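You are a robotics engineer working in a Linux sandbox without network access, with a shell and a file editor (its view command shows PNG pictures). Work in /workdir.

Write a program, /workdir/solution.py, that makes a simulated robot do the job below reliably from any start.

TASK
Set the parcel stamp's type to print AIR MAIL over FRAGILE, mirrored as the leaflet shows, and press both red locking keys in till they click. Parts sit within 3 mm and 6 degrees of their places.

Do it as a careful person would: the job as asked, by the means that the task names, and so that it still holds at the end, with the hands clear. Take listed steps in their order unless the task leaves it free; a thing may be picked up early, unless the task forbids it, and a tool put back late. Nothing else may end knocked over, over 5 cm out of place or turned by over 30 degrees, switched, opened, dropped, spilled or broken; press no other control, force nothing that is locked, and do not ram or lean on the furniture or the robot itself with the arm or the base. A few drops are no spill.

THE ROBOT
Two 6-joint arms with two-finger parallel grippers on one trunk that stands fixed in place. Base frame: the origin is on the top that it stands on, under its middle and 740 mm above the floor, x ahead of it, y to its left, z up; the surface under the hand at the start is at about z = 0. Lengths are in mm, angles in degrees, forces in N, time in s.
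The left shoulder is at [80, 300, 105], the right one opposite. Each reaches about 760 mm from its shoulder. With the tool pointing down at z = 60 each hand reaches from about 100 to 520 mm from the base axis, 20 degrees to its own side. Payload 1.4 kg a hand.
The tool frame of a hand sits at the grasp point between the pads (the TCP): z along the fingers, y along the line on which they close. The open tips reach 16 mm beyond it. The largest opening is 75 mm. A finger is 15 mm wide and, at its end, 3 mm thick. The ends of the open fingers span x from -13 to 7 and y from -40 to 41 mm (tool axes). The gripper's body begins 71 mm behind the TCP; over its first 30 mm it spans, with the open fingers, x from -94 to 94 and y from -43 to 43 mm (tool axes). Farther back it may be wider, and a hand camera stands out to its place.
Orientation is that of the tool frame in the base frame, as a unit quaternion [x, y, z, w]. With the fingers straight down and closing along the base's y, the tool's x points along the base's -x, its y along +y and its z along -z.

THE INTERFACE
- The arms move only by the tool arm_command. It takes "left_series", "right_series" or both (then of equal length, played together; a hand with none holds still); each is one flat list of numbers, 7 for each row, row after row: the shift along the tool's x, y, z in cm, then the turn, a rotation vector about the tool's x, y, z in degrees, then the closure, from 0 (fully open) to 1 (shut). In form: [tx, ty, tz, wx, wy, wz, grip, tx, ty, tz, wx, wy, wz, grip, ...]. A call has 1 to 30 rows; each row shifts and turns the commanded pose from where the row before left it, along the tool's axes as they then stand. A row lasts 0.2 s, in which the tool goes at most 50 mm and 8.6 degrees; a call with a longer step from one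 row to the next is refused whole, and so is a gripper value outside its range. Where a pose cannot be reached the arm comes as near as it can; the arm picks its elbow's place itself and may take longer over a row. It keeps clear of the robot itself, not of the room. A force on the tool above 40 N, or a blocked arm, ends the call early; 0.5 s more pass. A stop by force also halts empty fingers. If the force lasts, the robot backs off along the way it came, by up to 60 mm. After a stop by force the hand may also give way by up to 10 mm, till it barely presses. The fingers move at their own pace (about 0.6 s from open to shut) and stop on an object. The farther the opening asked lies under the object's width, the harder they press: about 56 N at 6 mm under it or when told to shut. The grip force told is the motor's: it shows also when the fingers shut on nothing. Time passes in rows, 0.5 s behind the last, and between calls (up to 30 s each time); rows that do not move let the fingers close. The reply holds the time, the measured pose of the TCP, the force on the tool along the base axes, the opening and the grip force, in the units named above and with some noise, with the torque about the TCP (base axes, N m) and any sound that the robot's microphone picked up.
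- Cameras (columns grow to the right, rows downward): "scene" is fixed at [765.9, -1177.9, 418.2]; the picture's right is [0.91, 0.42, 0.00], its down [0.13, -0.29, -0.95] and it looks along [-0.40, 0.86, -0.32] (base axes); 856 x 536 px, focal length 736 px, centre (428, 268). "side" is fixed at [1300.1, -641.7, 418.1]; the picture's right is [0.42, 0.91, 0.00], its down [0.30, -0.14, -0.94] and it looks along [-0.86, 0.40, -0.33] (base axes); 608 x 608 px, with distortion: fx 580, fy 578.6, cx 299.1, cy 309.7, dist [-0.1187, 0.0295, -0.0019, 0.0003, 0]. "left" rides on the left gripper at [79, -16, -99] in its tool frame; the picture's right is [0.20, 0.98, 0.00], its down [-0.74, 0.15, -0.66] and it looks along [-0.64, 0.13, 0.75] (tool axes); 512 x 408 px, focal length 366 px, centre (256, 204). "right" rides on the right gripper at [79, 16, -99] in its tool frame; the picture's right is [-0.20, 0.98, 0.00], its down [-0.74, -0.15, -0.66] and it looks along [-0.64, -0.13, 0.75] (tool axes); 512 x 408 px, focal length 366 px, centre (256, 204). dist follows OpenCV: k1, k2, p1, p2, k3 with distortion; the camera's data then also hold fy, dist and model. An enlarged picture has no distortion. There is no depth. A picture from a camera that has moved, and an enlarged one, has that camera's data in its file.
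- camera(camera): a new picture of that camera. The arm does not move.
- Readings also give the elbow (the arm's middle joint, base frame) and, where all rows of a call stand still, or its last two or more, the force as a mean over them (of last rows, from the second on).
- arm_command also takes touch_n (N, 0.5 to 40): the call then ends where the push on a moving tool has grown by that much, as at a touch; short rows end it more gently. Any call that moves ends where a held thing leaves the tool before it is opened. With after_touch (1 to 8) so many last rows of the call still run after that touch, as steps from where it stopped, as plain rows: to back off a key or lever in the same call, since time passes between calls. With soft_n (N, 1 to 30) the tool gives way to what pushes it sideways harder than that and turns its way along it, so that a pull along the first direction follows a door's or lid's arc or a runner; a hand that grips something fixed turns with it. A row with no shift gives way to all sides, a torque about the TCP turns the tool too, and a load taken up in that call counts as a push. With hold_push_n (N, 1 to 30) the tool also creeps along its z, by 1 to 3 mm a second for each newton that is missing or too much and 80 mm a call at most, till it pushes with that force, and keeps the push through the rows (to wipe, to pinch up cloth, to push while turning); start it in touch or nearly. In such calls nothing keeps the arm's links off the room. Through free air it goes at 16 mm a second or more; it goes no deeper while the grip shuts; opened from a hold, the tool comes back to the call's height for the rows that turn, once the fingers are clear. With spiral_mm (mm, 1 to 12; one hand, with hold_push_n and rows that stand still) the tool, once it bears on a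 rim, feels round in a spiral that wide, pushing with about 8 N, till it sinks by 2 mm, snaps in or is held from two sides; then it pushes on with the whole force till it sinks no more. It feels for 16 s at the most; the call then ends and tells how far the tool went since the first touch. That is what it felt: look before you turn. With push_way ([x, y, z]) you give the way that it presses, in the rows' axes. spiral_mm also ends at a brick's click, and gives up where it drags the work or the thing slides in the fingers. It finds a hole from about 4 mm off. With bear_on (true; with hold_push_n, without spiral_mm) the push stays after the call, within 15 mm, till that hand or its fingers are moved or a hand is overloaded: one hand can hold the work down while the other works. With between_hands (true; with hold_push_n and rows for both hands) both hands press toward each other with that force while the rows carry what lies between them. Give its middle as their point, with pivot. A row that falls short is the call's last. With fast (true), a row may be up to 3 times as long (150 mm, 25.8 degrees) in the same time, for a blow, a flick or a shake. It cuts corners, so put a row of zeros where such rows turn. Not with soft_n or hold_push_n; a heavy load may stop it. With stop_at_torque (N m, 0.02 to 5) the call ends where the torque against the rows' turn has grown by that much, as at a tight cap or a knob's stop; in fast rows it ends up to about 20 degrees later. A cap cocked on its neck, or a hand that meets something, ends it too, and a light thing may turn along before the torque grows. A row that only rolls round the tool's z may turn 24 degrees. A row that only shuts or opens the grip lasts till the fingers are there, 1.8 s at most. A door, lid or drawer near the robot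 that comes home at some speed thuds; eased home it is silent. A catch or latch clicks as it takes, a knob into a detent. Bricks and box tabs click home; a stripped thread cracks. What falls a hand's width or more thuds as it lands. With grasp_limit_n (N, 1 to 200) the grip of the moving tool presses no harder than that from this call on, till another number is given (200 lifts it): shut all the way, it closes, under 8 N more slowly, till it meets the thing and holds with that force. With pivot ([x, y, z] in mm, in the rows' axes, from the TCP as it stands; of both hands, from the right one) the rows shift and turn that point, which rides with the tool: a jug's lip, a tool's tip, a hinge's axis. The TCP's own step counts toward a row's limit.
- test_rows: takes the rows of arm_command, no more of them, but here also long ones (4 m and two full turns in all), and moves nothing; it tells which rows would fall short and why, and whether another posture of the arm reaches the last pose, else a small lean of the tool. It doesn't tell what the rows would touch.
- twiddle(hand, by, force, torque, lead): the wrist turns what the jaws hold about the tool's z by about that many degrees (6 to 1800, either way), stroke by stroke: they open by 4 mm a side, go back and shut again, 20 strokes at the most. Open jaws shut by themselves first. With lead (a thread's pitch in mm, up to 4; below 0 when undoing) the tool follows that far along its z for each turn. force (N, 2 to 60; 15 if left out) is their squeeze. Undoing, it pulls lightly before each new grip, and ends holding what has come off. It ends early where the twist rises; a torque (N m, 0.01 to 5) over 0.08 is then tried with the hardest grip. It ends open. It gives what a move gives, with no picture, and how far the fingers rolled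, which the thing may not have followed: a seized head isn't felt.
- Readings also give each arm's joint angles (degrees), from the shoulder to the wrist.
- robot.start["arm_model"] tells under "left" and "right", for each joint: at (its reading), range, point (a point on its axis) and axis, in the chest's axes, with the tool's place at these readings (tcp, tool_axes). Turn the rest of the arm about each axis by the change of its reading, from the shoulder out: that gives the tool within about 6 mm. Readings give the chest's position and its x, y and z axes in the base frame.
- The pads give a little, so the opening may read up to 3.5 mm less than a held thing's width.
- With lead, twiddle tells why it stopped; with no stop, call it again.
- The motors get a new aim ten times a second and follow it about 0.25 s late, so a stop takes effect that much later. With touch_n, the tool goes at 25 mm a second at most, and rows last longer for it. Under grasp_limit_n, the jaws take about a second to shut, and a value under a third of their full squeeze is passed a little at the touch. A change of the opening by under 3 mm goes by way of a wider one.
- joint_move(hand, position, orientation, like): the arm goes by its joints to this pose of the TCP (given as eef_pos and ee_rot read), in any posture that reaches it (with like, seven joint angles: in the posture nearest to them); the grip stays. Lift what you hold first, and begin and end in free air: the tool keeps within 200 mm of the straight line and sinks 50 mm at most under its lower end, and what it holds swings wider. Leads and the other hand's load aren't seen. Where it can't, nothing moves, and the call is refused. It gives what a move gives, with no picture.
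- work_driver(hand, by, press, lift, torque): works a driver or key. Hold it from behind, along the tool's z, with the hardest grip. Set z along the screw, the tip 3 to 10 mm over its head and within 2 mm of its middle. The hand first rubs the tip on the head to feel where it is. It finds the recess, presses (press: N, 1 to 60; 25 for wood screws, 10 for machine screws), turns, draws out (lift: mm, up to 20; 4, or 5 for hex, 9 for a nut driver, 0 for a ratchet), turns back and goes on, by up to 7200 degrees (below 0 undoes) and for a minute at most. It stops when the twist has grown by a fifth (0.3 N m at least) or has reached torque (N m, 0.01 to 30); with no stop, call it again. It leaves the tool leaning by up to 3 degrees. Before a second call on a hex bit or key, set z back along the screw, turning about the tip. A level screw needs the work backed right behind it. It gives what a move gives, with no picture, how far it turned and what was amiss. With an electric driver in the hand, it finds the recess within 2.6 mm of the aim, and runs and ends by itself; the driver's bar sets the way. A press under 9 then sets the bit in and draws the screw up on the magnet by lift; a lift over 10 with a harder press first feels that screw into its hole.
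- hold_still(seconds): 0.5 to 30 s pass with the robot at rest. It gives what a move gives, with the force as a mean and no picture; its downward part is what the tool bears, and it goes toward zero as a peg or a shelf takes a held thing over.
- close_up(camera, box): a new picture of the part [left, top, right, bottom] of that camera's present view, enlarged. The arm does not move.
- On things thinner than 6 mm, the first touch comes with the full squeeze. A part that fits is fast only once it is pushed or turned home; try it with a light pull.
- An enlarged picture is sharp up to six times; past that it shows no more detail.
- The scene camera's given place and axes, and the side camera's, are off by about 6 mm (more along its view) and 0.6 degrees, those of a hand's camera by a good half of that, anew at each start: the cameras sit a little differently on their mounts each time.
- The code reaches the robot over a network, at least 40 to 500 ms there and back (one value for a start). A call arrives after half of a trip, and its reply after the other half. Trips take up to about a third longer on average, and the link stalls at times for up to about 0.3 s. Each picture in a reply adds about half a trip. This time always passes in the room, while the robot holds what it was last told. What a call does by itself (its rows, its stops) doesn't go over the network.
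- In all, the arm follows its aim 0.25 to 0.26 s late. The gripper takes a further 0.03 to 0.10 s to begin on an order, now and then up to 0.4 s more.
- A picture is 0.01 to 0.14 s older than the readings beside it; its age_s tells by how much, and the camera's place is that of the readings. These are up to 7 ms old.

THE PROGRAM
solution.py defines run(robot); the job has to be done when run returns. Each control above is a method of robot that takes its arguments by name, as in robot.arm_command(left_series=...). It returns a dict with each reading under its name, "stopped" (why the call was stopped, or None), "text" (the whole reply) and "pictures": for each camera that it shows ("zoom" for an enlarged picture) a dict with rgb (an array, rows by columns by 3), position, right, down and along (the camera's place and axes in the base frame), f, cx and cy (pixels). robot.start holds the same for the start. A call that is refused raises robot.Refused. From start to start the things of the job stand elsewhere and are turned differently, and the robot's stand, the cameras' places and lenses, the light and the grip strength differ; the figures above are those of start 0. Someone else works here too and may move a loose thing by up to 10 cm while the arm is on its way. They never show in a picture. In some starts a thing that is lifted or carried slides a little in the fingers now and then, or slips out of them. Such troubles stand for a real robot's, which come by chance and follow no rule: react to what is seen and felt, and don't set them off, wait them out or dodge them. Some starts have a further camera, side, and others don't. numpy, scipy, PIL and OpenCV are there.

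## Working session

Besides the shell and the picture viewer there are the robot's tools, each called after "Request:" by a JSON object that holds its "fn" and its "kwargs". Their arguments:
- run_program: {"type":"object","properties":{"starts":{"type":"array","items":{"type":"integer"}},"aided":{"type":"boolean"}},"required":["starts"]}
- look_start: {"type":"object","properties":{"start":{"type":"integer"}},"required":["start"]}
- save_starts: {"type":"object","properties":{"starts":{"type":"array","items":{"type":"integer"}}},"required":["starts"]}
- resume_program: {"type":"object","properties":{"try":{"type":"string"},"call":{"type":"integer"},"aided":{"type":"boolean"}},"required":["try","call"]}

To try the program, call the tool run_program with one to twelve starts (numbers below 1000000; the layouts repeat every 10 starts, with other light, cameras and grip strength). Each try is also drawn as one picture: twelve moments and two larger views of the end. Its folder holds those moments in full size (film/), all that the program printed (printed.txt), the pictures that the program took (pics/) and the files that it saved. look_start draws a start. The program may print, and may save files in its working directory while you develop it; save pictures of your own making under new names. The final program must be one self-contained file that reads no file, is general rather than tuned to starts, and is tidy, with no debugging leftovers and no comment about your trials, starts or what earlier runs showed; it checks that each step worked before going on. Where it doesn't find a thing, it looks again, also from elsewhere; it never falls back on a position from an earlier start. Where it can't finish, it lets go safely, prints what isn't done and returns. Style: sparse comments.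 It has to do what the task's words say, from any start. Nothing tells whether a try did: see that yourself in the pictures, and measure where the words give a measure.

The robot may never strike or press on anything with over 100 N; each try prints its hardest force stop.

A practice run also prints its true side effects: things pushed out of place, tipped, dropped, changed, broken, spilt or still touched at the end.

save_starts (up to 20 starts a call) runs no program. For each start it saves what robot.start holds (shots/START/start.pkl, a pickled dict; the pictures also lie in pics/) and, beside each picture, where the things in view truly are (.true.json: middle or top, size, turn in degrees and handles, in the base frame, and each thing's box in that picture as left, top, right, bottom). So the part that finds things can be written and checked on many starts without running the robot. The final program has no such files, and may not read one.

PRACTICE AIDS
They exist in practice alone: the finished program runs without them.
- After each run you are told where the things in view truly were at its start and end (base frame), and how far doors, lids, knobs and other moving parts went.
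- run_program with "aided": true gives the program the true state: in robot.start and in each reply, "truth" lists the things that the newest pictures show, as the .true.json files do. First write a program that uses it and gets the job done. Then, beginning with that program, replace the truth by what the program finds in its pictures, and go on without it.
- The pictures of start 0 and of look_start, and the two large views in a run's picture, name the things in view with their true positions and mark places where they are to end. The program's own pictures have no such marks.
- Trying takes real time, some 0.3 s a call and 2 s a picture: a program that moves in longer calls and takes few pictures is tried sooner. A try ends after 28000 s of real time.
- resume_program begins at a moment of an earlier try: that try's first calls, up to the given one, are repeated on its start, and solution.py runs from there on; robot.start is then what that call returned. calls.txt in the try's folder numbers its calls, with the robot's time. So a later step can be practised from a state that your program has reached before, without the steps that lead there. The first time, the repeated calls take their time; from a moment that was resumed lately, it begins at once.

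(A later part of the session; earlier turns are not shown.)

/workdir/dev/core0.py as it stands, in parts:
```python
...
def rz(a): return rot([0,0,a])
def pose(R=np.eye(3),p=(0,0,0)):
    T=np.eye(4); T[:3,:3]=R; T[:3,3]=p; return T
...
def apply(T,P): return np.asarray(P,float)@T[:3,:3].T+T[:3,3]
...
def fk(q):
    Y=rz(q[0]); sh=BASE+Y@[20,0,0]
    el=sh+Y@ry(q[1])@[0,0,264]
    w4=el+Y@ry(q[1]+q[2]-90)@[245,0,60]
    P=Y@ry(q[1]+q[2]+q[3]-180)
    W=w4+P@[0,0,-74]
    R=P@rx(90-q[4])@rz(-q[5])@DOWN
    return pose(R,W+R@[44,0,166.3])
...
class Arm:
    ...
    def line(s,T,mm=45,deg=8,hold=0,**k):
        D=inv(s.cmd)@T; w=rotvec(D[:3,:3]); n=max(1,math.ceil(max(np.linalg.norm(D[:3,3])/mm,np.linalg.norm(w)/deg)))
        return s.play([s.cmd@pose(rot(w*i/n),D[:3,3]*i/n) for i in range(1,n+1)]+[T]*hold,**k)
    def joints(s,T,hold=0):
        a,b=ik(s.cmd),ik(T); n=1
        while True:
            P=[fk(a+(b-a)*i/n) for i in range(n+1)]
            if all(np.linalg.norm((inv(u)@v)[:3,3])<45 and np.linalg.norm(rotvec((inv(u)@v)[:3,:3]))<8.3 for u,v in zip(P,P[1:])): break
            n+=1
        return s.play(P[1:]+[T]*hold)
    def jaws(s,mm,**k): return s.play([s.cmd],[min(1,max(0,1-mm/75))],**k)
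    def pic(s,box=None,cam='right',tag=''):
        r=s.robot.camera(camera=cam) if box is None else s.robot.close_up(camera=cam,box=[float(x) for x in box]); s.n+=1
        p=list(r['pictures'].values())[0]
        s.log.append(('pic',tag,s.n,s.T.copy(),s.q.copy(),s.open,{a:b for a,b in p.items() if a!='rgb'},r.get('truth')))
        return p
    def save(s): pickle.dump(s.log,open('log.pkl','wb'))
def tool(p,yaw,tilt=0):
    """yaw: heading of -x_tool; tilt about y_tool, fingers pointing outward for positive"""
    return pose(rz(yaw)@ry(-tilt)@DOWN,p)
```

```bash
cd /workdir; cat > dev/mont.py <<'EOF'
import sys,cv2,numpy as np
def mont(ims,cols,out,w=None):
    ims=[cv2.imread(i) if isinstance(i,str) else i for i in ims]
    w=w or ims[0].shape[1]; h=int(ims[0].shape[0]*w/ims[0].shape[1])
    def fit(i):
        k=min(w/i.shape[1],h/i.shape[0]); j=cv2.resize(i,(int(i.shape[1]*k),int(i.shape[0]*k)),interpolation=cv2.INTER_AREA if k<1 else cv2.INTER_LINEAR)
        o=np.zeros((h,w,3),np.uint8); o[:j.shape[0],:j.shape[1]]=j; return o
    ims=[fit(i) for i in ims]
    while len(ims)%cols: ims.append(np.zeros_like(ims[0]))
    cv2.imwrite(out,np.vstack([np.hstack(ims[i:i+cols]) for i in range(0,len(ims),cols)]))
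if __name__=='__main__': mont(sys.argv[4:],int(sys.argv[2]),sys.argv[1],int(sys.argv[3]))
EOF
ls runs/005_start0/ runs/005_start0/pics | tr '\n' ' '; python3 dev/mont.py v/a.png 4 440 $(ls runs/005_start0/pics/*_right.png | sed -n '2,13p')
```

```text
runs/005_start0/: calls.txt film film.png log.pkl pics printed.txt solution.py  runs/005_start0/pics: 000_left.json 000_left.png 000_right.json 000_right.png 000_scene.json 000_scene.png 000_side.json 000_side.png 003_right.json 003_right.png 006_right.json 006_right.png 008_right.json 008_right.png 010_right.json 010_right.png 013_right.json 013_right.png 014_zoom.json 014_zoom.png 015_zoom.json 015_zoom.png 017_right.json 017_right.png 018_zoom.json 018_zoom.png 019_zoom.json 019_zoom.png 021_right.json 021_right.png 024_right.json 024_right.png 026_right.json 026_right.png 028_right.json 028_right.png 031_right.json 031_right.png 033_right.json 033_right.png 035_right.json 035_right.png 038_right.json 038_right.png 040_right.json 040_right.png 042_right.json 042_right.png 045_right.json 045_right.png 047_right.json 047_right.png 
```

View /workdir/v/a.png

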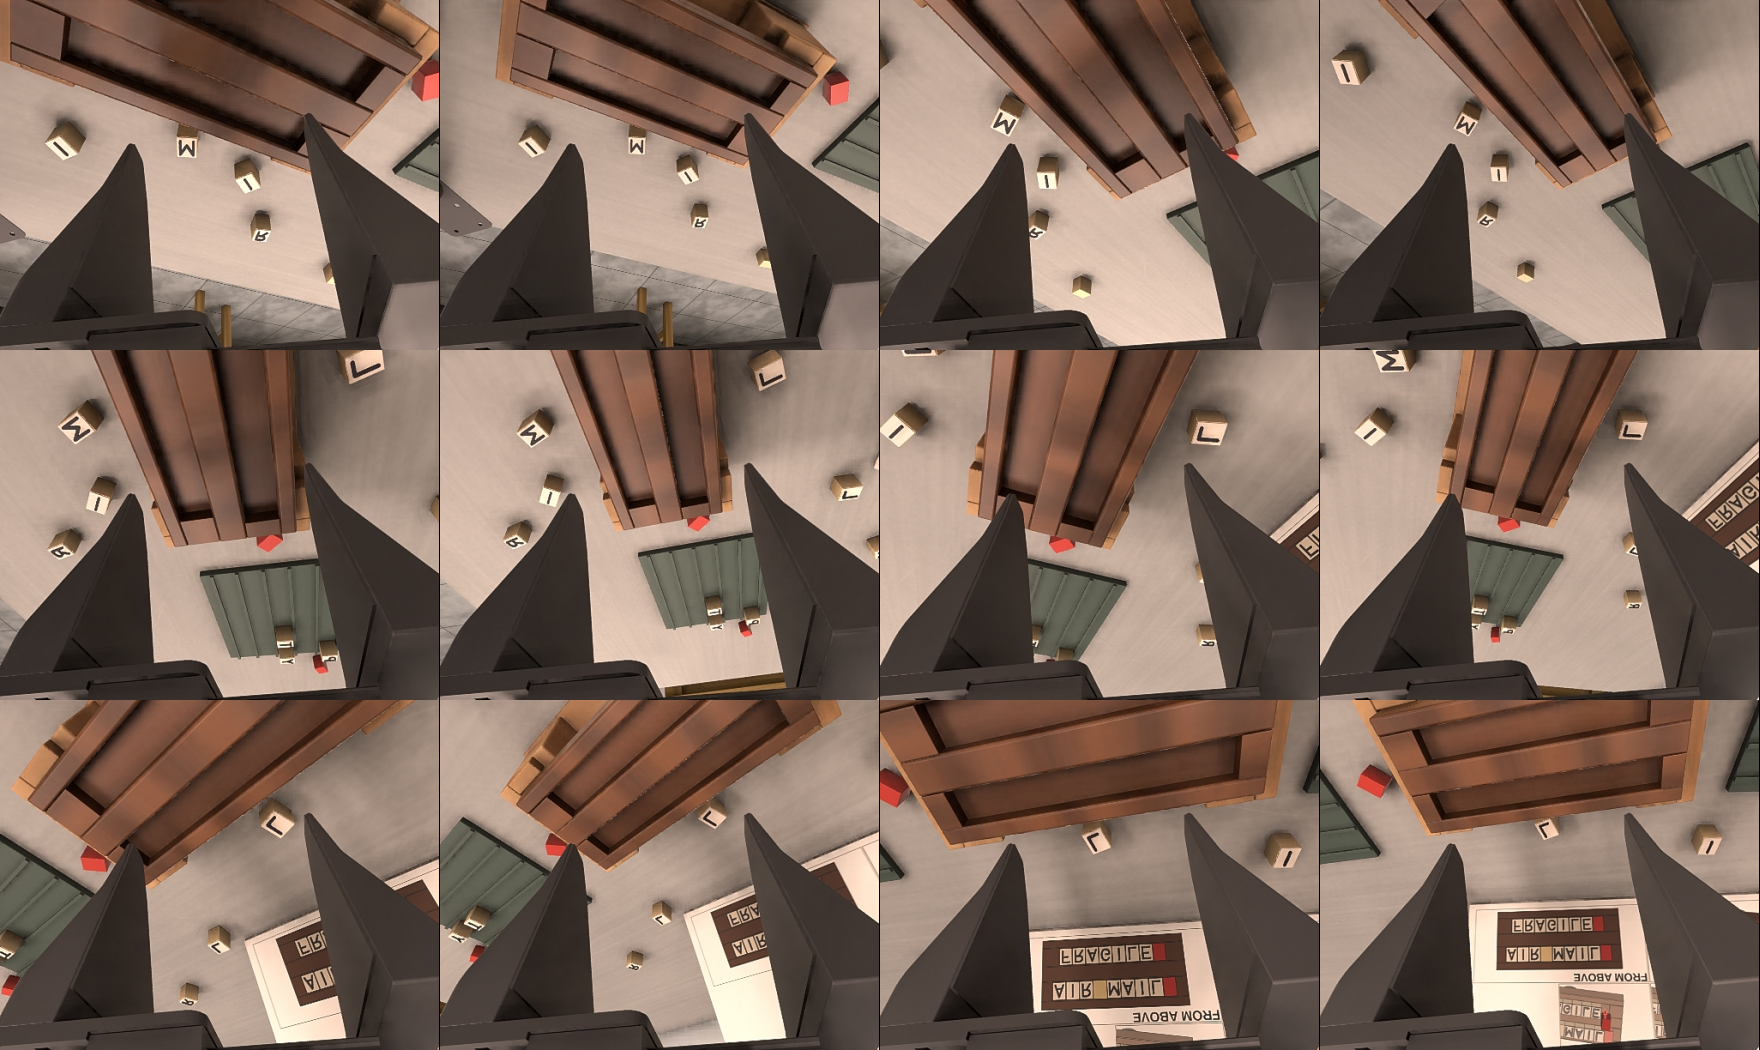

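```bash
cd /workdir; python3 dev/mont.py v/a.png 2 800 runs/005_start0/pics/015_zoom.png runs/005_start0/pics/019_zoom.png; cat runs/005_start0/pics/01[45]_zoom.json
```

```text
{"position": [362.6, -198.8, 220.7], "right": [0.8382, 0.5453, -0.0027], "down": [0.4131, -0.6318, 0.6558], "along": [0.356, -0.5509, -0.7548], "f": 365.7, "cx": 256.0, "cy": 204.0, "age_s": 0.026}{"position": [362.6, -198.8, 220.7], "right": [0.8382, 0.5453, -0.0026], "down": [0.413, -0.6318, 0.6559], "along": [0.356, -0.5509, -0.7548], "f": 731.5, "cx": 256.0, "cy": 408.0, "age_s": 0.018}
```

View /workdir/v/a.png

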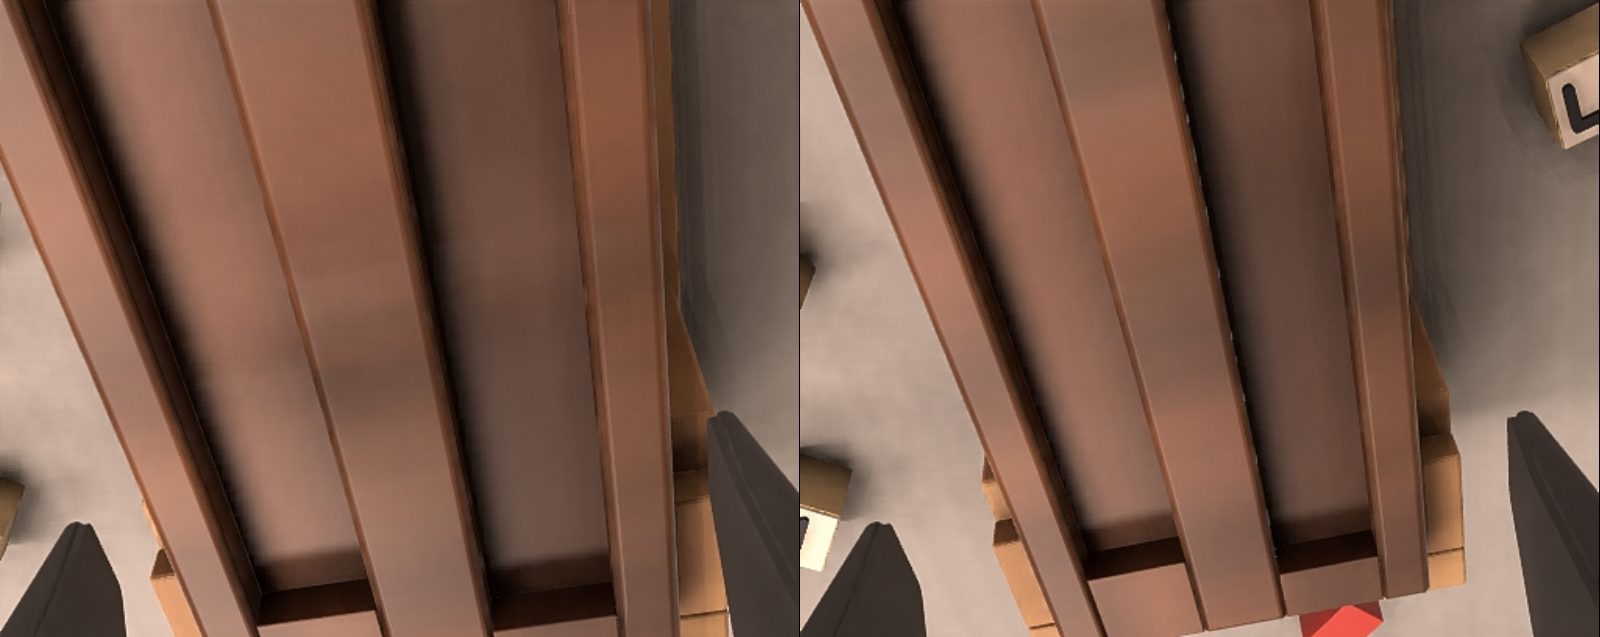

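```bash
cd /workdir/dev; cat >> core0.py <<'EOF'
def project(p,P):
    d=np.asarray(P,float)-p['position']; z=d@p['along']
    return np.stack([p['cx']+p['f']*(d@p['right'])/z,p['cy']+p['f']*(d@p['down'])/z],-1)
def zoom_at(A,cam,P,half):
    p=A.robot.start['pictures'][cam]; c=project(p,P); h=half*p['f']/np.linalg.norm(np.array(P)-p['position'])
    H,W=p['rgb'].shape[:2]; w=h*W/H
    return A.pic([c[0]-w,c[1]-h,c[0]+w,c[1]+h],cam)
EOF
cat > e3.py <<'EOF'
def run(robot):
    A=Arm(robot)
    A.line(tool([330,-300,200],0,10))
    A.joints(fk([-70,0,92,70,90,0]))
    for cam in ('scene','side'):
        A.pic(cam=cam)
        zoom_at(A,cam,[375,-270,55],115)
    A.save()
EOF
cat core0.py e3.py > ../solution.py
```

```text
(no output)
```

Request:
{"fn": "run_program", "kwargs": {"starts": [5,0]}}

```text
start 5: the program ran to its end; ended at 5 s after 6 calls; force stops 0; side effects: none; picture: runs/006_start5/film.png
truly, at the start (base frame, mm): letter a type block middle [346.0, -35.0, 12.0], turned 9.0 degrees; letter a type block middle [461.0, -182.0, 12.0], turned 28.0 degrees; letter a type block middle [254.0, -335.0, 12.0], turned -66.0 degrees; letter i type block middle [359.0, 42.0, 12.0], turned -74.0 degrees; letter i type block middle [272.0, 27.0, 12.0], turned -41.0 degrees; letter i type block middle [255.0, -253.0, 12.0], turned -10.0 degrees; letter r type block middle [497.0, -236.0, 12.0], turned 163.0 degrees; letter r type block middle [400.0, -464.0, 12.0], turned -103.0 degrees; blank type block middle [747.0, -307.0, 11.0], turned -46.0 degrees; letter m type block middle [505.0, -464.0, 8.0], turned -137.0 degrees; letter l type block middle [651.0, -584.0, 8.0], turned 102.0 degrees; letter l type block middle [611.0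, -241.0, 12.0], turned 113.0 degrees; letter f type block middle [204.0, 94.0, 12.0], turned -129.0 degrees; letter g type block middle [224.0, -156.0, 10.0], turned -127.0 degrees; letter e type block middle [369.0, -81.0, 12.0], turned -82.0 degrees; locking key middle [535.0, -539.0, 10.0], turned -15.0 degrees
truly, at the end (base frame, mm): letter a type block middle [346.0, -35.0, 12.0], turned 9.0 degrees; letter a type block middle [461.0, -182.0, 12.0], turned 28.0 degrees; letter a type block middle [254.0, -335.0, 12.0], turned -66.0 degrees; letter i type block middle [359.0, 42.0, 12.0], turned -74.0 degrees; letter i type block middle [272.0, 27.0, 12.0], turned -41.0 degrees; letter i type block middle [255.0, -253.0, 12.0], turned -10.0 degrees; letter r type block middle [497.0, -236.0, 12.0], turned 163.0 degrees; letter r type block middle [400.0, -464.0, 12.0], turned -103.0 degrees; blank type block middle [747.0, -307.0, 11.0], turned -46.0 degrees; letter m type block middle [505.0, -464.0, 8.0], turned -137.0 degrees; letter l type block middle [651.0, -584.0, 8.0], turned 102.0 degrees; letter l type block middle [611.0, -241.0, 12.0], turned 113.0 degrees; letter f type block middle [204.0, 94.0, 12.0], turned -129.0 degrees; letter g type block middle [224.0, -156.0, 10.0], turned -127.0 degrees; letter e type block middle [369.0, -81.0, 12.0], turned -82.0 degrees; locking key middle [535.0, -539.0, 10.0], turned -15.0 degrees

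start 0: the program ran to its end; ended at 5 s after 6 calls; force stops 0; side effects: none; picture: runs/006_start0/film.png
truly, at the start (base frame, mm): letter a type block middle [100.0, -38.0, 12.0], turned -82.0 degrees; letter a type block middle [325.0, 181.0, 12.0], turned 74.0 degrees; letter i type block middle [236.0, -297.0, 12.0], turned 5.0 degrees; letter i type block middle [384.0, -64.0, 12.0], turned 125.0 degrees; letter i type block middle [363.0, -385.0, 12.0], turned 8.0 degrees; letter r type block middle [736.0, -264.0, 12.0], turned -28.0 degrees; letter r type block middle [354.0, -463.0, 12.0], turned 149.0 degrees; blank type block middle [416.0, -588.0, 11.0], turned -126.0 degrees; letter m type block middle [330.0, -331.0, 12.0], turned 155.0 degrees; letter l type block middle [457.0, -196.0, 12.0], turned -30.0 degrees; letter l type block middle [612.0, -231.0, 12.0], turned -49.0 degrees; letter f type block middle [64.0, -161.0, 12.0], turned -7.0 degrees; letter g type block middle [65.0, -82.0, 12.0], turned -13.0 degrees; letter e type block middle [142.0, 84.0, 12.0], turned -81.0 degrees; locking key middle [508.0, -342.0, 10.0], turned -2.0 degrees; locking key middle [741.0, -504.0, 10.0], turned -115.0 degrees
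truly, at the end (base frame, mm): letter a type block middle [100.0, -38.0, 12.0], turned -82.0 degrees; letter a type block middle [325.0, 181.0, 12.0], turned 74.0 degrees; letter a type block middle [253.0, -107.0, 21.0], turned -69.0 degrees; letter i type block middle [236.0, -297.0, 12.0], turned 5.0 degrees; letter i type block middle [384.0, -64.0, 12.0], turned 125.0 degrees; letter i type block middle [363.0, -385.0, 12.0], turned 8.0 degrees; letter r type block middle [736.0, -264.0, 12.0], turned -28.0 degrees; letter r type block middle [354.0, -463.0, 12.0], turned 149.0 degrees; blank type block middle [416.0, -588.0, 11.0], turned -126.0 degrees; letter m type block middle [330.0, -331.0, 12.0], turned 155.0 degrees; letter l type block middle [457.0, -196.0, 12.0], turned -30.0 degrees; letter l type block middle [612.0, -231.0, 12.0], turned -49.0 degrees; letter f type block middle [64.0, -161.0, 12.0], turned -7.0 degrees; letter g type block middle [65.0, -82.0, 12.0], turned -13.0 degrees; letter e type block middle [142.0, 84.0, 12.0], turned -81.0 degrees; locking key middle [508.0, -342.0, 10.0], turned -2.0 degrees
```

```bash
cd /workdir; ls runs/006*/pics runs/007*/pics | grep zoom.png;  python3 dev/mont.py v/a.png 2 856 runs/006*/pics/*zoom.png runs/007*/pics/*zoom.png
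```

```text
004_zoom.png
006_zoom.png
004_zoom.png
006_zoom.pngls: cannot access 'runs/007*/pics': No such file or directory
[ WARN:0@0.057] global loadsave.cpp:275 findDecoder imread_('runs/007*/pics/*zoom.png'): can't open/read file: check file path/integrity
Traceback (most recent call last):
  File "/workdir/dev/mont.py", line 11, in <module>
    if __name__=='__main__': mont(sys.argv[4:],int(sys.argv[2]),sys.argv[1],int(sys.argv[3]))
                             ~~~~^^^^^^^^^^^^^^^^^^^^^^^^^^^^^^^^^^^^^^^^^^^^^^^^^^^^^^^^^^^^
  File "/workdir/dev/mont.py", line 8, in mont
    ims=[fit(i) for i in ims]
         ~~~^^^
  File "/workdir/dev/mont.py", line 6, in fit
    k=min(w/i.shape[1],h/i.shape[0]); j=cv2.resize(i,(int(i.shape[1]*k),int(i.shape[0]*k)),interpolation=cv2.INTER_AREA if k<1 else cv2.INTER_LINEAR)
            ^^^^^^^
AttributeError: 'NoneType' object has no attribute 'shape'
```

View /workdir/v/a.png

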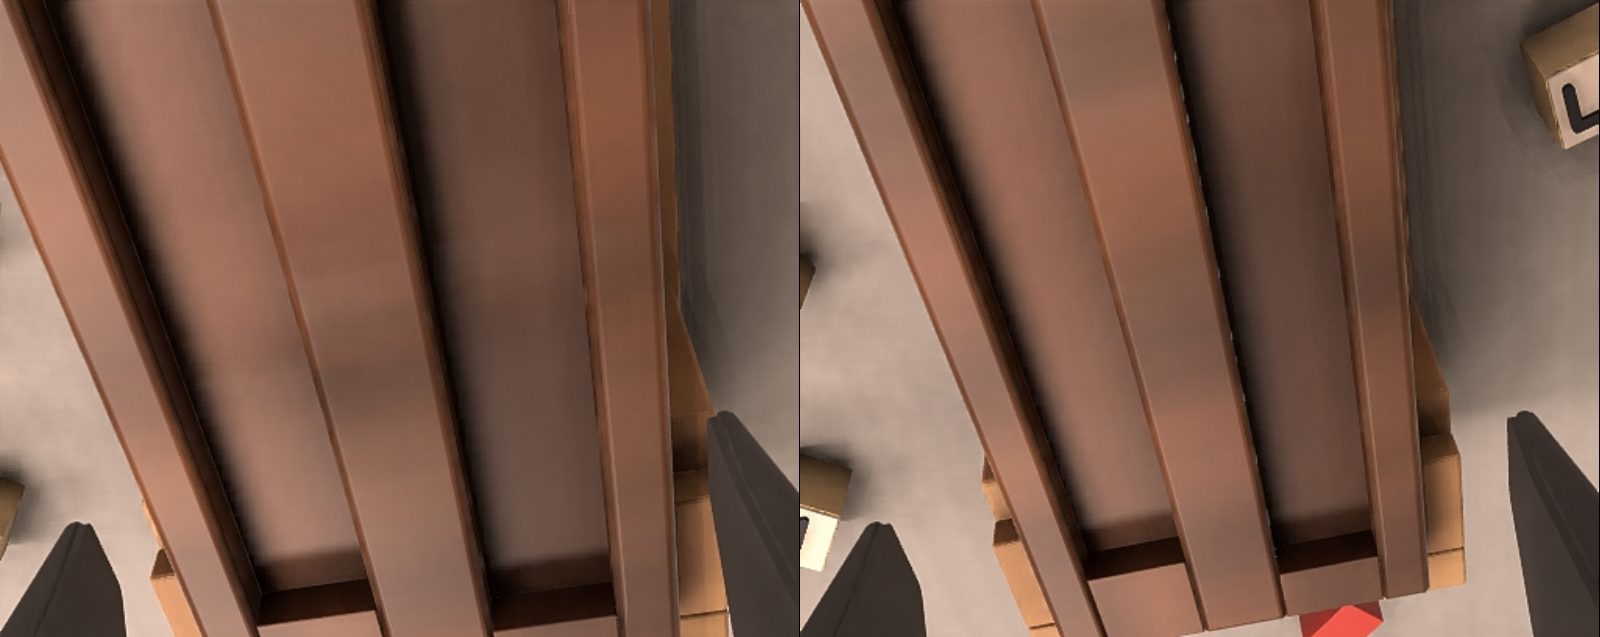

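```bash
cd /workdir; python3 dev/mont.py v/a.png 2 856 runs/006*/pics/*zoom.png
```

```text
(no output)
```

View /workdir/v/a.png

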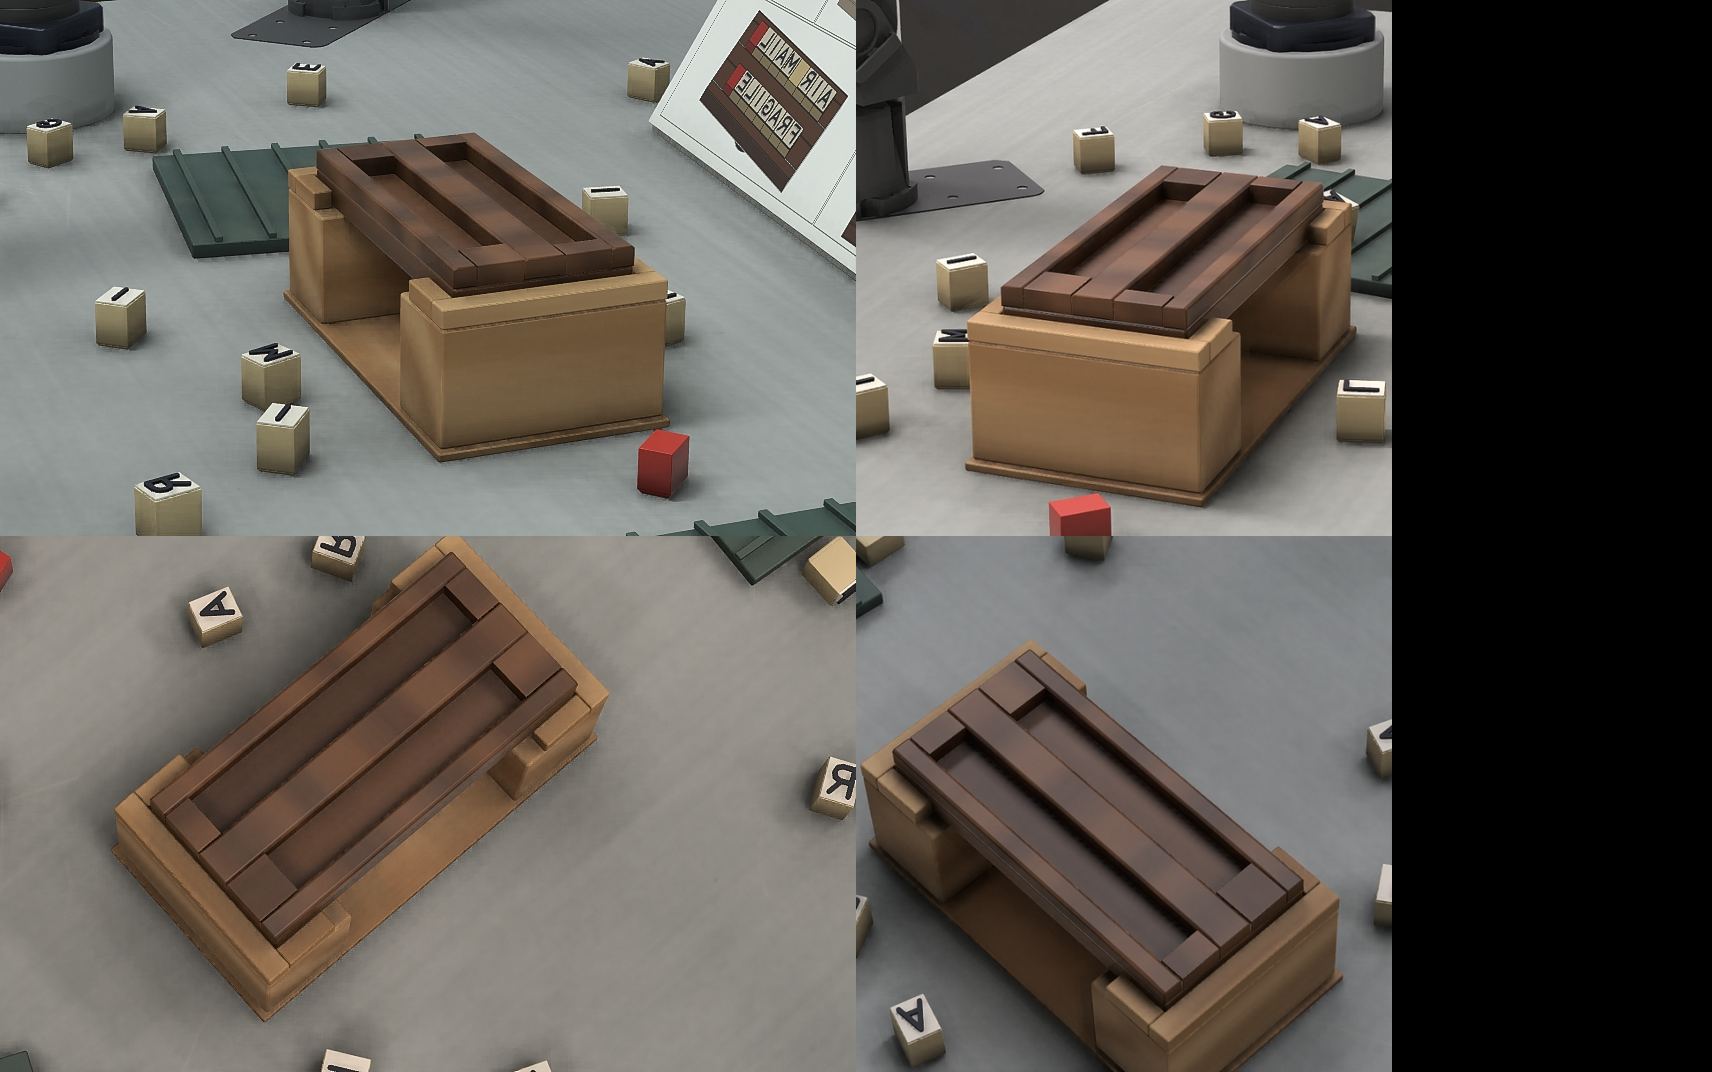

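```bash
cd /workdir/dev; cat > util.py <<'EOF'
import json,cv2,numpy as np,glob,pickle
np.set_printoptions(precision=2,suppress=True,linewidth=160)
def load(f):
    p=json.load(open(f[:-4]+'.json')); p={k:(np.array(v) if isinstance(v,list) else v) for k,v in p.items()}
    p['rgb']=cv2.imread(f)[:,:,::-1].copy(); return p
def ray(p,uv):
    d=p['along']+p['right']*(uv[0]-p['cx'])/p['f']+p['down']*(uv[1]-p['cy'])/p['f']; return d/np.linalg.norm(d)
def tri(obs):
    A=np.zeros((3,3));b=np.zeros(3)
    for p,uv in obs:
        d=ray(p,uv); M=np.eye(3)-np.outer(d,d); A+=M; b+=M@p['position']
    return np.linalg.solve(A,b)
def onz(p,uv,z):
    d=ray(p,uv); return p['position']+d*(z-p['position'][2])/d[2]
def save(f,rgb): cv2.imwrite('/workdir/v/'+f,np.ascontiguousarray(rgb[:,:,::-1]) if rgb.ndim==3 else rgb)
EOF
python3 -c "
from util import *; from core0 import *
a=load('../runs/006_start0/pics/004_zoom.png'); b=load('../runs/006_start0/pics/006_zoom.png')
k=608/536; S=lambda u,v:((u-856)*k,v*k)
P=[tri([(a,u),(b,S(*v))]) for u,v in (((316,149),(1163,165)),((474,133),(1324,183)),((635,246),(1186,307)),((454,267),(1001,288)),((440,462),(965,469)),((670,425),(1203,506)))]
print(np.array(P)); print([np.linalg.norm(P[i]-P[(i+1)%4]) for i in range(4)], np.linalg.norm(P[4]-P[5]))
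a=load('../runs/006_start5/pics/004_zoom.png')
for z in (66,):
  Q=np.array([onz(a,(u,v-536),z) for u,v in ((149,800),(451,553),(577,684),(275,938))]); print(Q,[np.linalg.norm(Q[i]-Q[(i+1)%4]) for i in range(4)])
c=Q.mean(0); ex=Q[1]-Q[0]+Q[2]-Q[3]; ex/=np.linalg.norm(ex); ey=np.cross([0,0,1],ex); print(c,np.degrees(np.arctan2(ex[1],ex[0])))
X,Y=np.meshgrid(np.arange(-100,100,0.125),-np.arange(-50,50,0.125))
uv=project(a,c+X[...,None]*ex+Y[...,None]*ey).astype(np.float32)
im=cv2.remap(a['rgb'],uv[...,0]-.5,uv[...,1]-.5,cv2.INTER_CUBIC); im=np.clip(im*1.6,0,255).astype(np.uint8)
for x in range(-100,100,10): cv2.line(im,(800+x*8,0),(800+x*8,20),(0,255,0)); cv2.putText(im,str(x),(800+x*8,35),0,0.5,(0,255,0))
for y in range(-50,50,10): cv2.line(im,(0,400-y*8),(20,400-y*8),(0,255,0)); cv2.putText(im,str(y),(25,400-y*8),0,0.5,(0,255,0))
save('a.png',im)
"
```

```text
[[ 297.19 -218.03   77.59]
 [ 351.97 -161.96   76.99]
 [ 472.64 -282.92   78.26]
 [ 417.33 -339.79   78.03]
 [ 420.48 -358.91    2.86]
 [ 491.53 -284.25    2.04]]
[np.float64(78.4004647804209), np.float64(170.86174216603197), np.float64(79.33467587315047), np.float64(171.0471850752259)] 103.07295443437854
[[ 365.52 -151.39   66.  ]
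 [ 486.65 -274.12   66.  ]
 [ 429.64 -330.76   66.  ]
 [ 308.79 -208.45   66.  ]] [np.float64(172.43918029071867), np.float64(80.36565038629212), np.float64(171.9439314663351), np.float64(80.46294199012563)]
[ 397.65 -241.18   66.  ] -45.36073125141679
```

View /workdir/v/a.png

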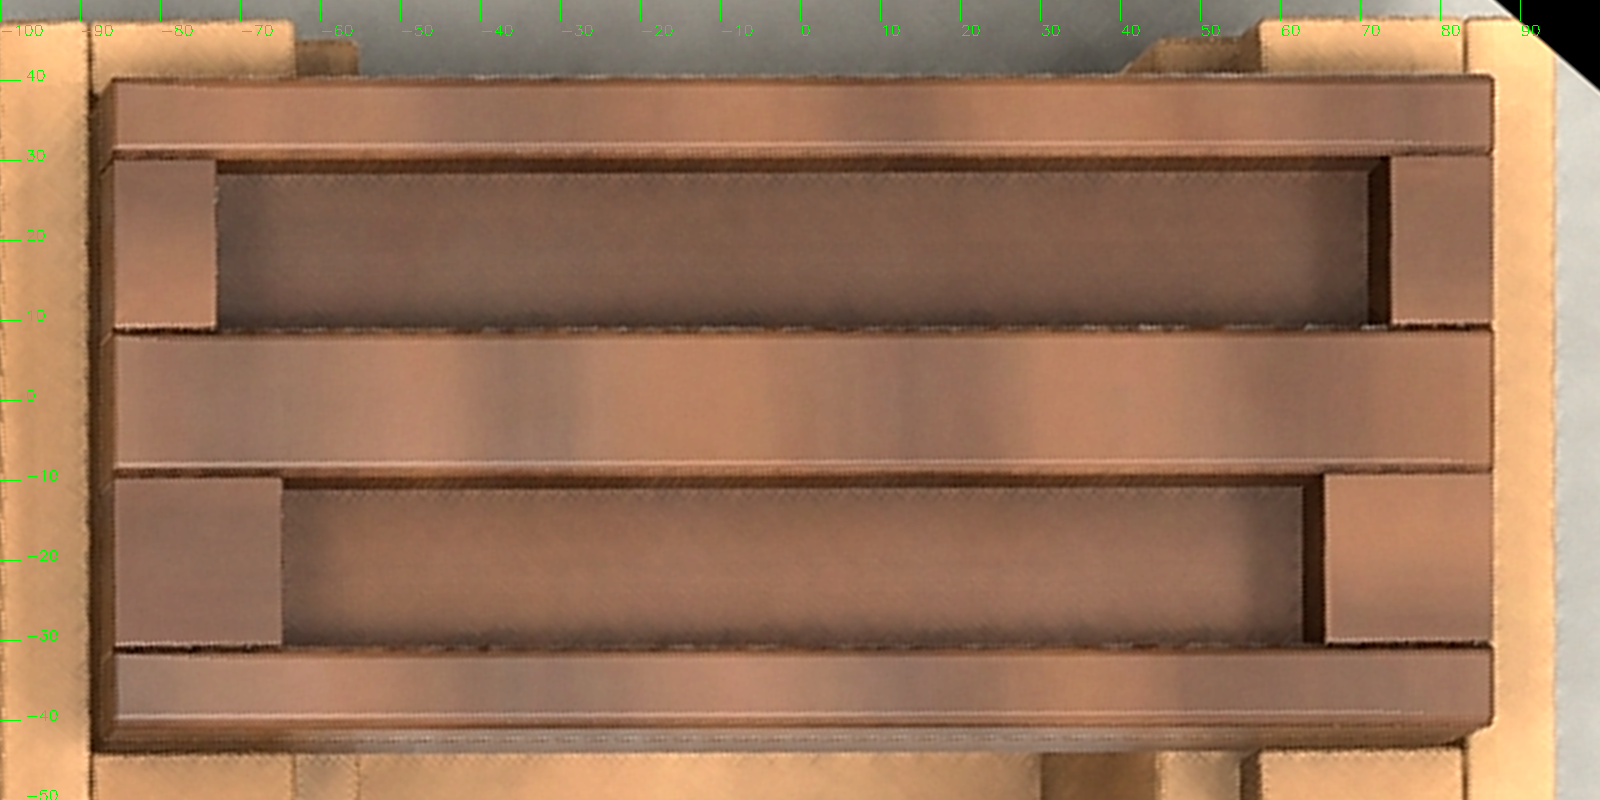

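```bash
cd /workdir/dev; cat > ov.py <<'EOF'
from util import *; from core0 import *; from mont import mont
def stamp_lines(L=85.4,W=40,a=72.6,b=64.4,y0=9.6,y1=30.4,d=8):
    S=[]
    for y in (-W,W,-y0,y0,-y1,y1): S.append([(-L,y,0),(L,y,0)])
    for s in (-1,1):
        S+=[[(s*L,-W,0),(s*L,W,0)],[(s*a,y0,0),(s*a,y1,0)],[(s*b,-y0,0),(s*b,-y1,0)]]
    return np.array(S,float)
def box_lines(sz):
    h=np.array(sz)/2; S=[]
    for i in range(3):
        for u in (-1,1):
            for v in (-1,1):
                a=np.roll([-1,u,v],i)*h; b=np.roll([1,u,v],i)*h; S.append([a,b])
    return np.array(S)
def draw(im,p,S,col=(0,255,0)):
    for a,b in S:
        if min((a-p['position'])@p['along'],(b-p['position'])@p['along'])<20: continue
        u,v=project(p,[a,b])-.5
        cv2.line(im,tuple((u*16).astype(int)),tuple((v*16).astype(int)),col,1,cv2.LINE_AA,4)
if __name__=='__main__':
    th=json.load(open('../shots/0/pics/000_scene.true.json'))['things']
    ims=[]
    for f in sorted(glob.glob('../runs/005_start0/pics/*right.png'))[1::3]:
        p=load(f); im=p['rgb'].copy()
        draw(im,p,apply(pose(rz(-45.3),[384.8,-250.7,76]),stamp_lines()))
        for t in th: draw(im,p,apply(pose(rz(t['yaw']),t['centre']),box_lines(t['size'])),(255,0,255))
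        ims.append(im[:,:,::-1])
    mont(ims,3,'../v/a.png')
EOF
python3 ov.py
```

```text
(no output)
```

View /workdir/v/a.png

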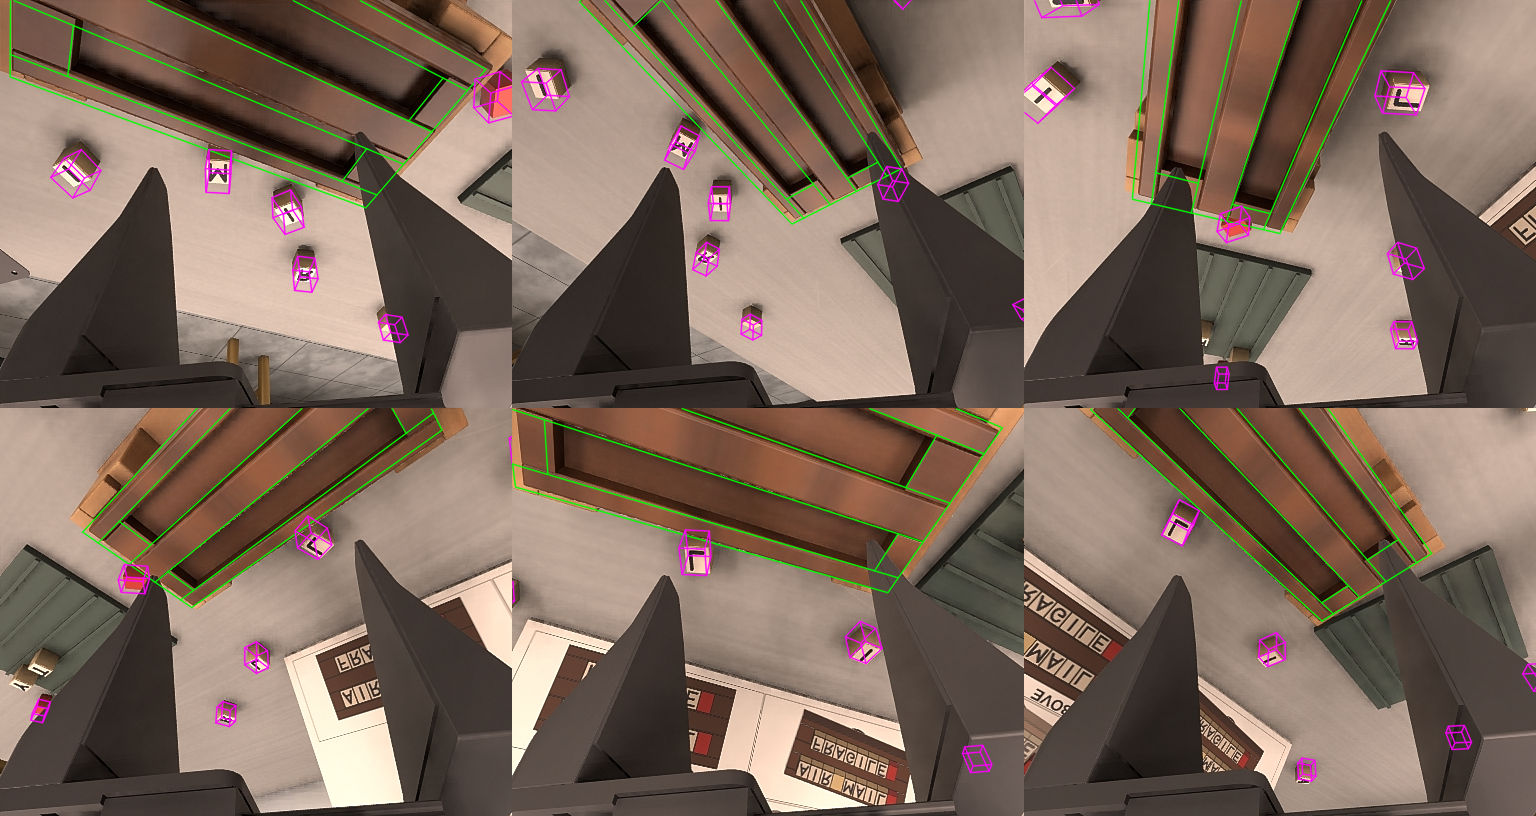

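```bash
cd /workdir/dev; cat > e4.py <<'EOF'
def run(robot):
    A=Arm(robot)
    A.line(tool([330,-300,170],0))
    A.joints(tool([430,-215,150],45,10),hold=2)
    A.pic(tag='leaf'); A.pic([170,215,370,375],tag='leafz')
    A.joints(tool([330,-330,170],0))
    A.joints(tool([330,-560,120],-45),hold=2)
    for o in (75,45,20,0):
        A.jaws(o); A.pic(tag=f'f{o}')
    A.pic([171,68,341,204],tag='tipz')
    A.jaws(45)
    B=np.array([354,-463,0.])+rz(-31)@[-3,0,0]
    A.joints(tool(B+[0,0,70],-31),hold=2)
    A.pic(tag='hover')
    A.line(tool(B+[0,0,45],-31),hold=2)
    A.pic(tag='hover2'); A.pic([171,48,341,184],tag='hover2z')
    A.line(tool(B+[0,0,26],-31),mm=8,hold=2)
    A.pic([171,88,341,224],tag='downz')
    A.pic(None,'scene'); zoom_at(A,'scene',B+[0,0,30],60); zoom_at(A,'side',B+[0,0,30],60)
    r=A.jaws(0); print(A.open,r['right_grasp_force'],A.T[:3,3])
    A.pic([171,88,341,224],tag='shutz')
    A.line(tool(B+[0,0,130],-31),hold=2)
    A.pic(tag='held'); A.pic([171,88,341,224],tag='heldz')
    S=pose(rz(-45.3),[384.8,-250.7,76])
    A.joints(tool(apply(S,[64-3,20,45]),-45.3),hold=2); A.pic(tag='over'); A.pic([128,20,384,224],tag='overz')
    A.line(tool(apply(S,[64-3,20,32]),-45.3),hold=2); A.pic(tag='over'); A.pic([128,20,384,224],tag='overz')
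    print(A.q)
    A.save()
EOF
cat core0.py e4.py > ../solution.py
```

```text
(no output)
```

Request:
{"fn": "run_program", "kwargs": {"starts": [0], "aided": true}}

```text
start 0: the program ran to its end; ended at 29 s after 37 calls; force stops 0; side effects: ts r1 is still touched; picture: runs/007_start0/film.png
truly, at the start (base frame, mm): letter a type block middle [100.0, -38.0, 12.0], turned -82.0 degrees; letter a type block middle [325.0, 181.0, 12.0], turned 74.0 degrees; letter i type block middle [236.0, -297.0, 12.0], turned 5.0 degrees; letter i type block middle [384.0, -64.0, 12.0], turned 125.0 degrees; letter i type block middle [363.0, -385.0, 12.0], turned 8.0 degrees; letter r type block middle [736.0, -264.0, 12.0], turned -28.0 degrees; letter r type block middle [354.0, -463.0, 12.0], turned 149.0 degrees; blank type block middle [416.0, -588.0, 11.0], turned -126.0 degrees; letter m type block middle [330.0, -331.0, 12.0], turned 155.0 degrees; letter l type block middle [457.0, -196.0, 12.0], turned -30.0 degrees; letter l type block middle [612.0, -231.0, 12.0], turned -49.0 degrees; letter f type block middle [64.0, -161.0, 12.0], turned -7.0 degrees; letter g type block middle [65.0, -82.0, 12.0], turned -13.0 degrees; letter e type block middle [142.0, 84.0, 12.0], turned -81.0 degrees; locking key middle [508.0, -342.0, 10.0], turned -2.0 degrees; locking key middle [741.0, -504.0, 10.0], turned -115.0 degrees
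truly, at the end (base frame, mm): letter a type block middle [100.0, -38.0, 12.0], turned -82.0 degrees; letter i type block middle [236.0, -297.0, 12.0], turned 5.0 degrees; letter i type block middle [384.0, -64.0, 12.0], turned 125.0 degrees; letter i type block middle [363.0, -385.0, 12.0], turned 8.0 degrees; letter r type block middle [736.0, -264.0, 12.0], turned -28.0 degrees; letter r type block middle [444.0, -282.0, 92.0], turned 135.0 degrees; blank type block middle [416.0, -588.0, 11.0], turned -126.0 degrees; letter m type block middle [330.0, -331.0, 12.0], turned 155.0 degrees; letter l type block middle [457.0, -196.0, 12.0], turned -30.0 degrees; letter l type block middle [612.0, -231.0, 12.0], turned -49.0 degrees; letter f type block middle [64.0, -161.0, 12.0], turned -7.0 degrees; letter g type block middle [65.0, -82.0, 12.0], turned -13.0 degrees; letter e type block middle [142.0, 84.0, 12.0], turned -81.0 degrees; locking key middle [508.0, -342.0, 10.0], turned -2.0 degrees; locking key middle [741.0, -504.0, 10.0], turned -115.0 degrees; parcel stamp middle [385.0, -251.0, 42.0], turned -45.0 degrees
19.2 56.0 [ 352.4 -461.    28.4]
[-1.5 32.6 66.2 81.4 90.  43.5]
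```

```bash
cd /workdir; F=$(ls runs/007*/pics/*.png | grep -v '/000'); echo $F | sed 's#runs/007_start0/pics/##g';  python3 dev/mont.py v/a.png 4 440 $(echo $F | cut -d' ' -f3-11,13-15); python3 dev/mont.py v/b.png 3 560 $(echo $F | cut -d' ' -f2,17-21)
```

```text
003_right.png 004_zoom.png 009_right.png 011_right.png 014_right.png 016_right.png 017_zoom.png 020_right.png 023_right.png 024_zoom.png 026_zoom.png 027_scene.png 028_zoom.png 029_zoom.png 031_zoom.png 033_right.png 034_zoom.png 037_right.png 038_zoom.png 040_right.png 041_zoom.png
```

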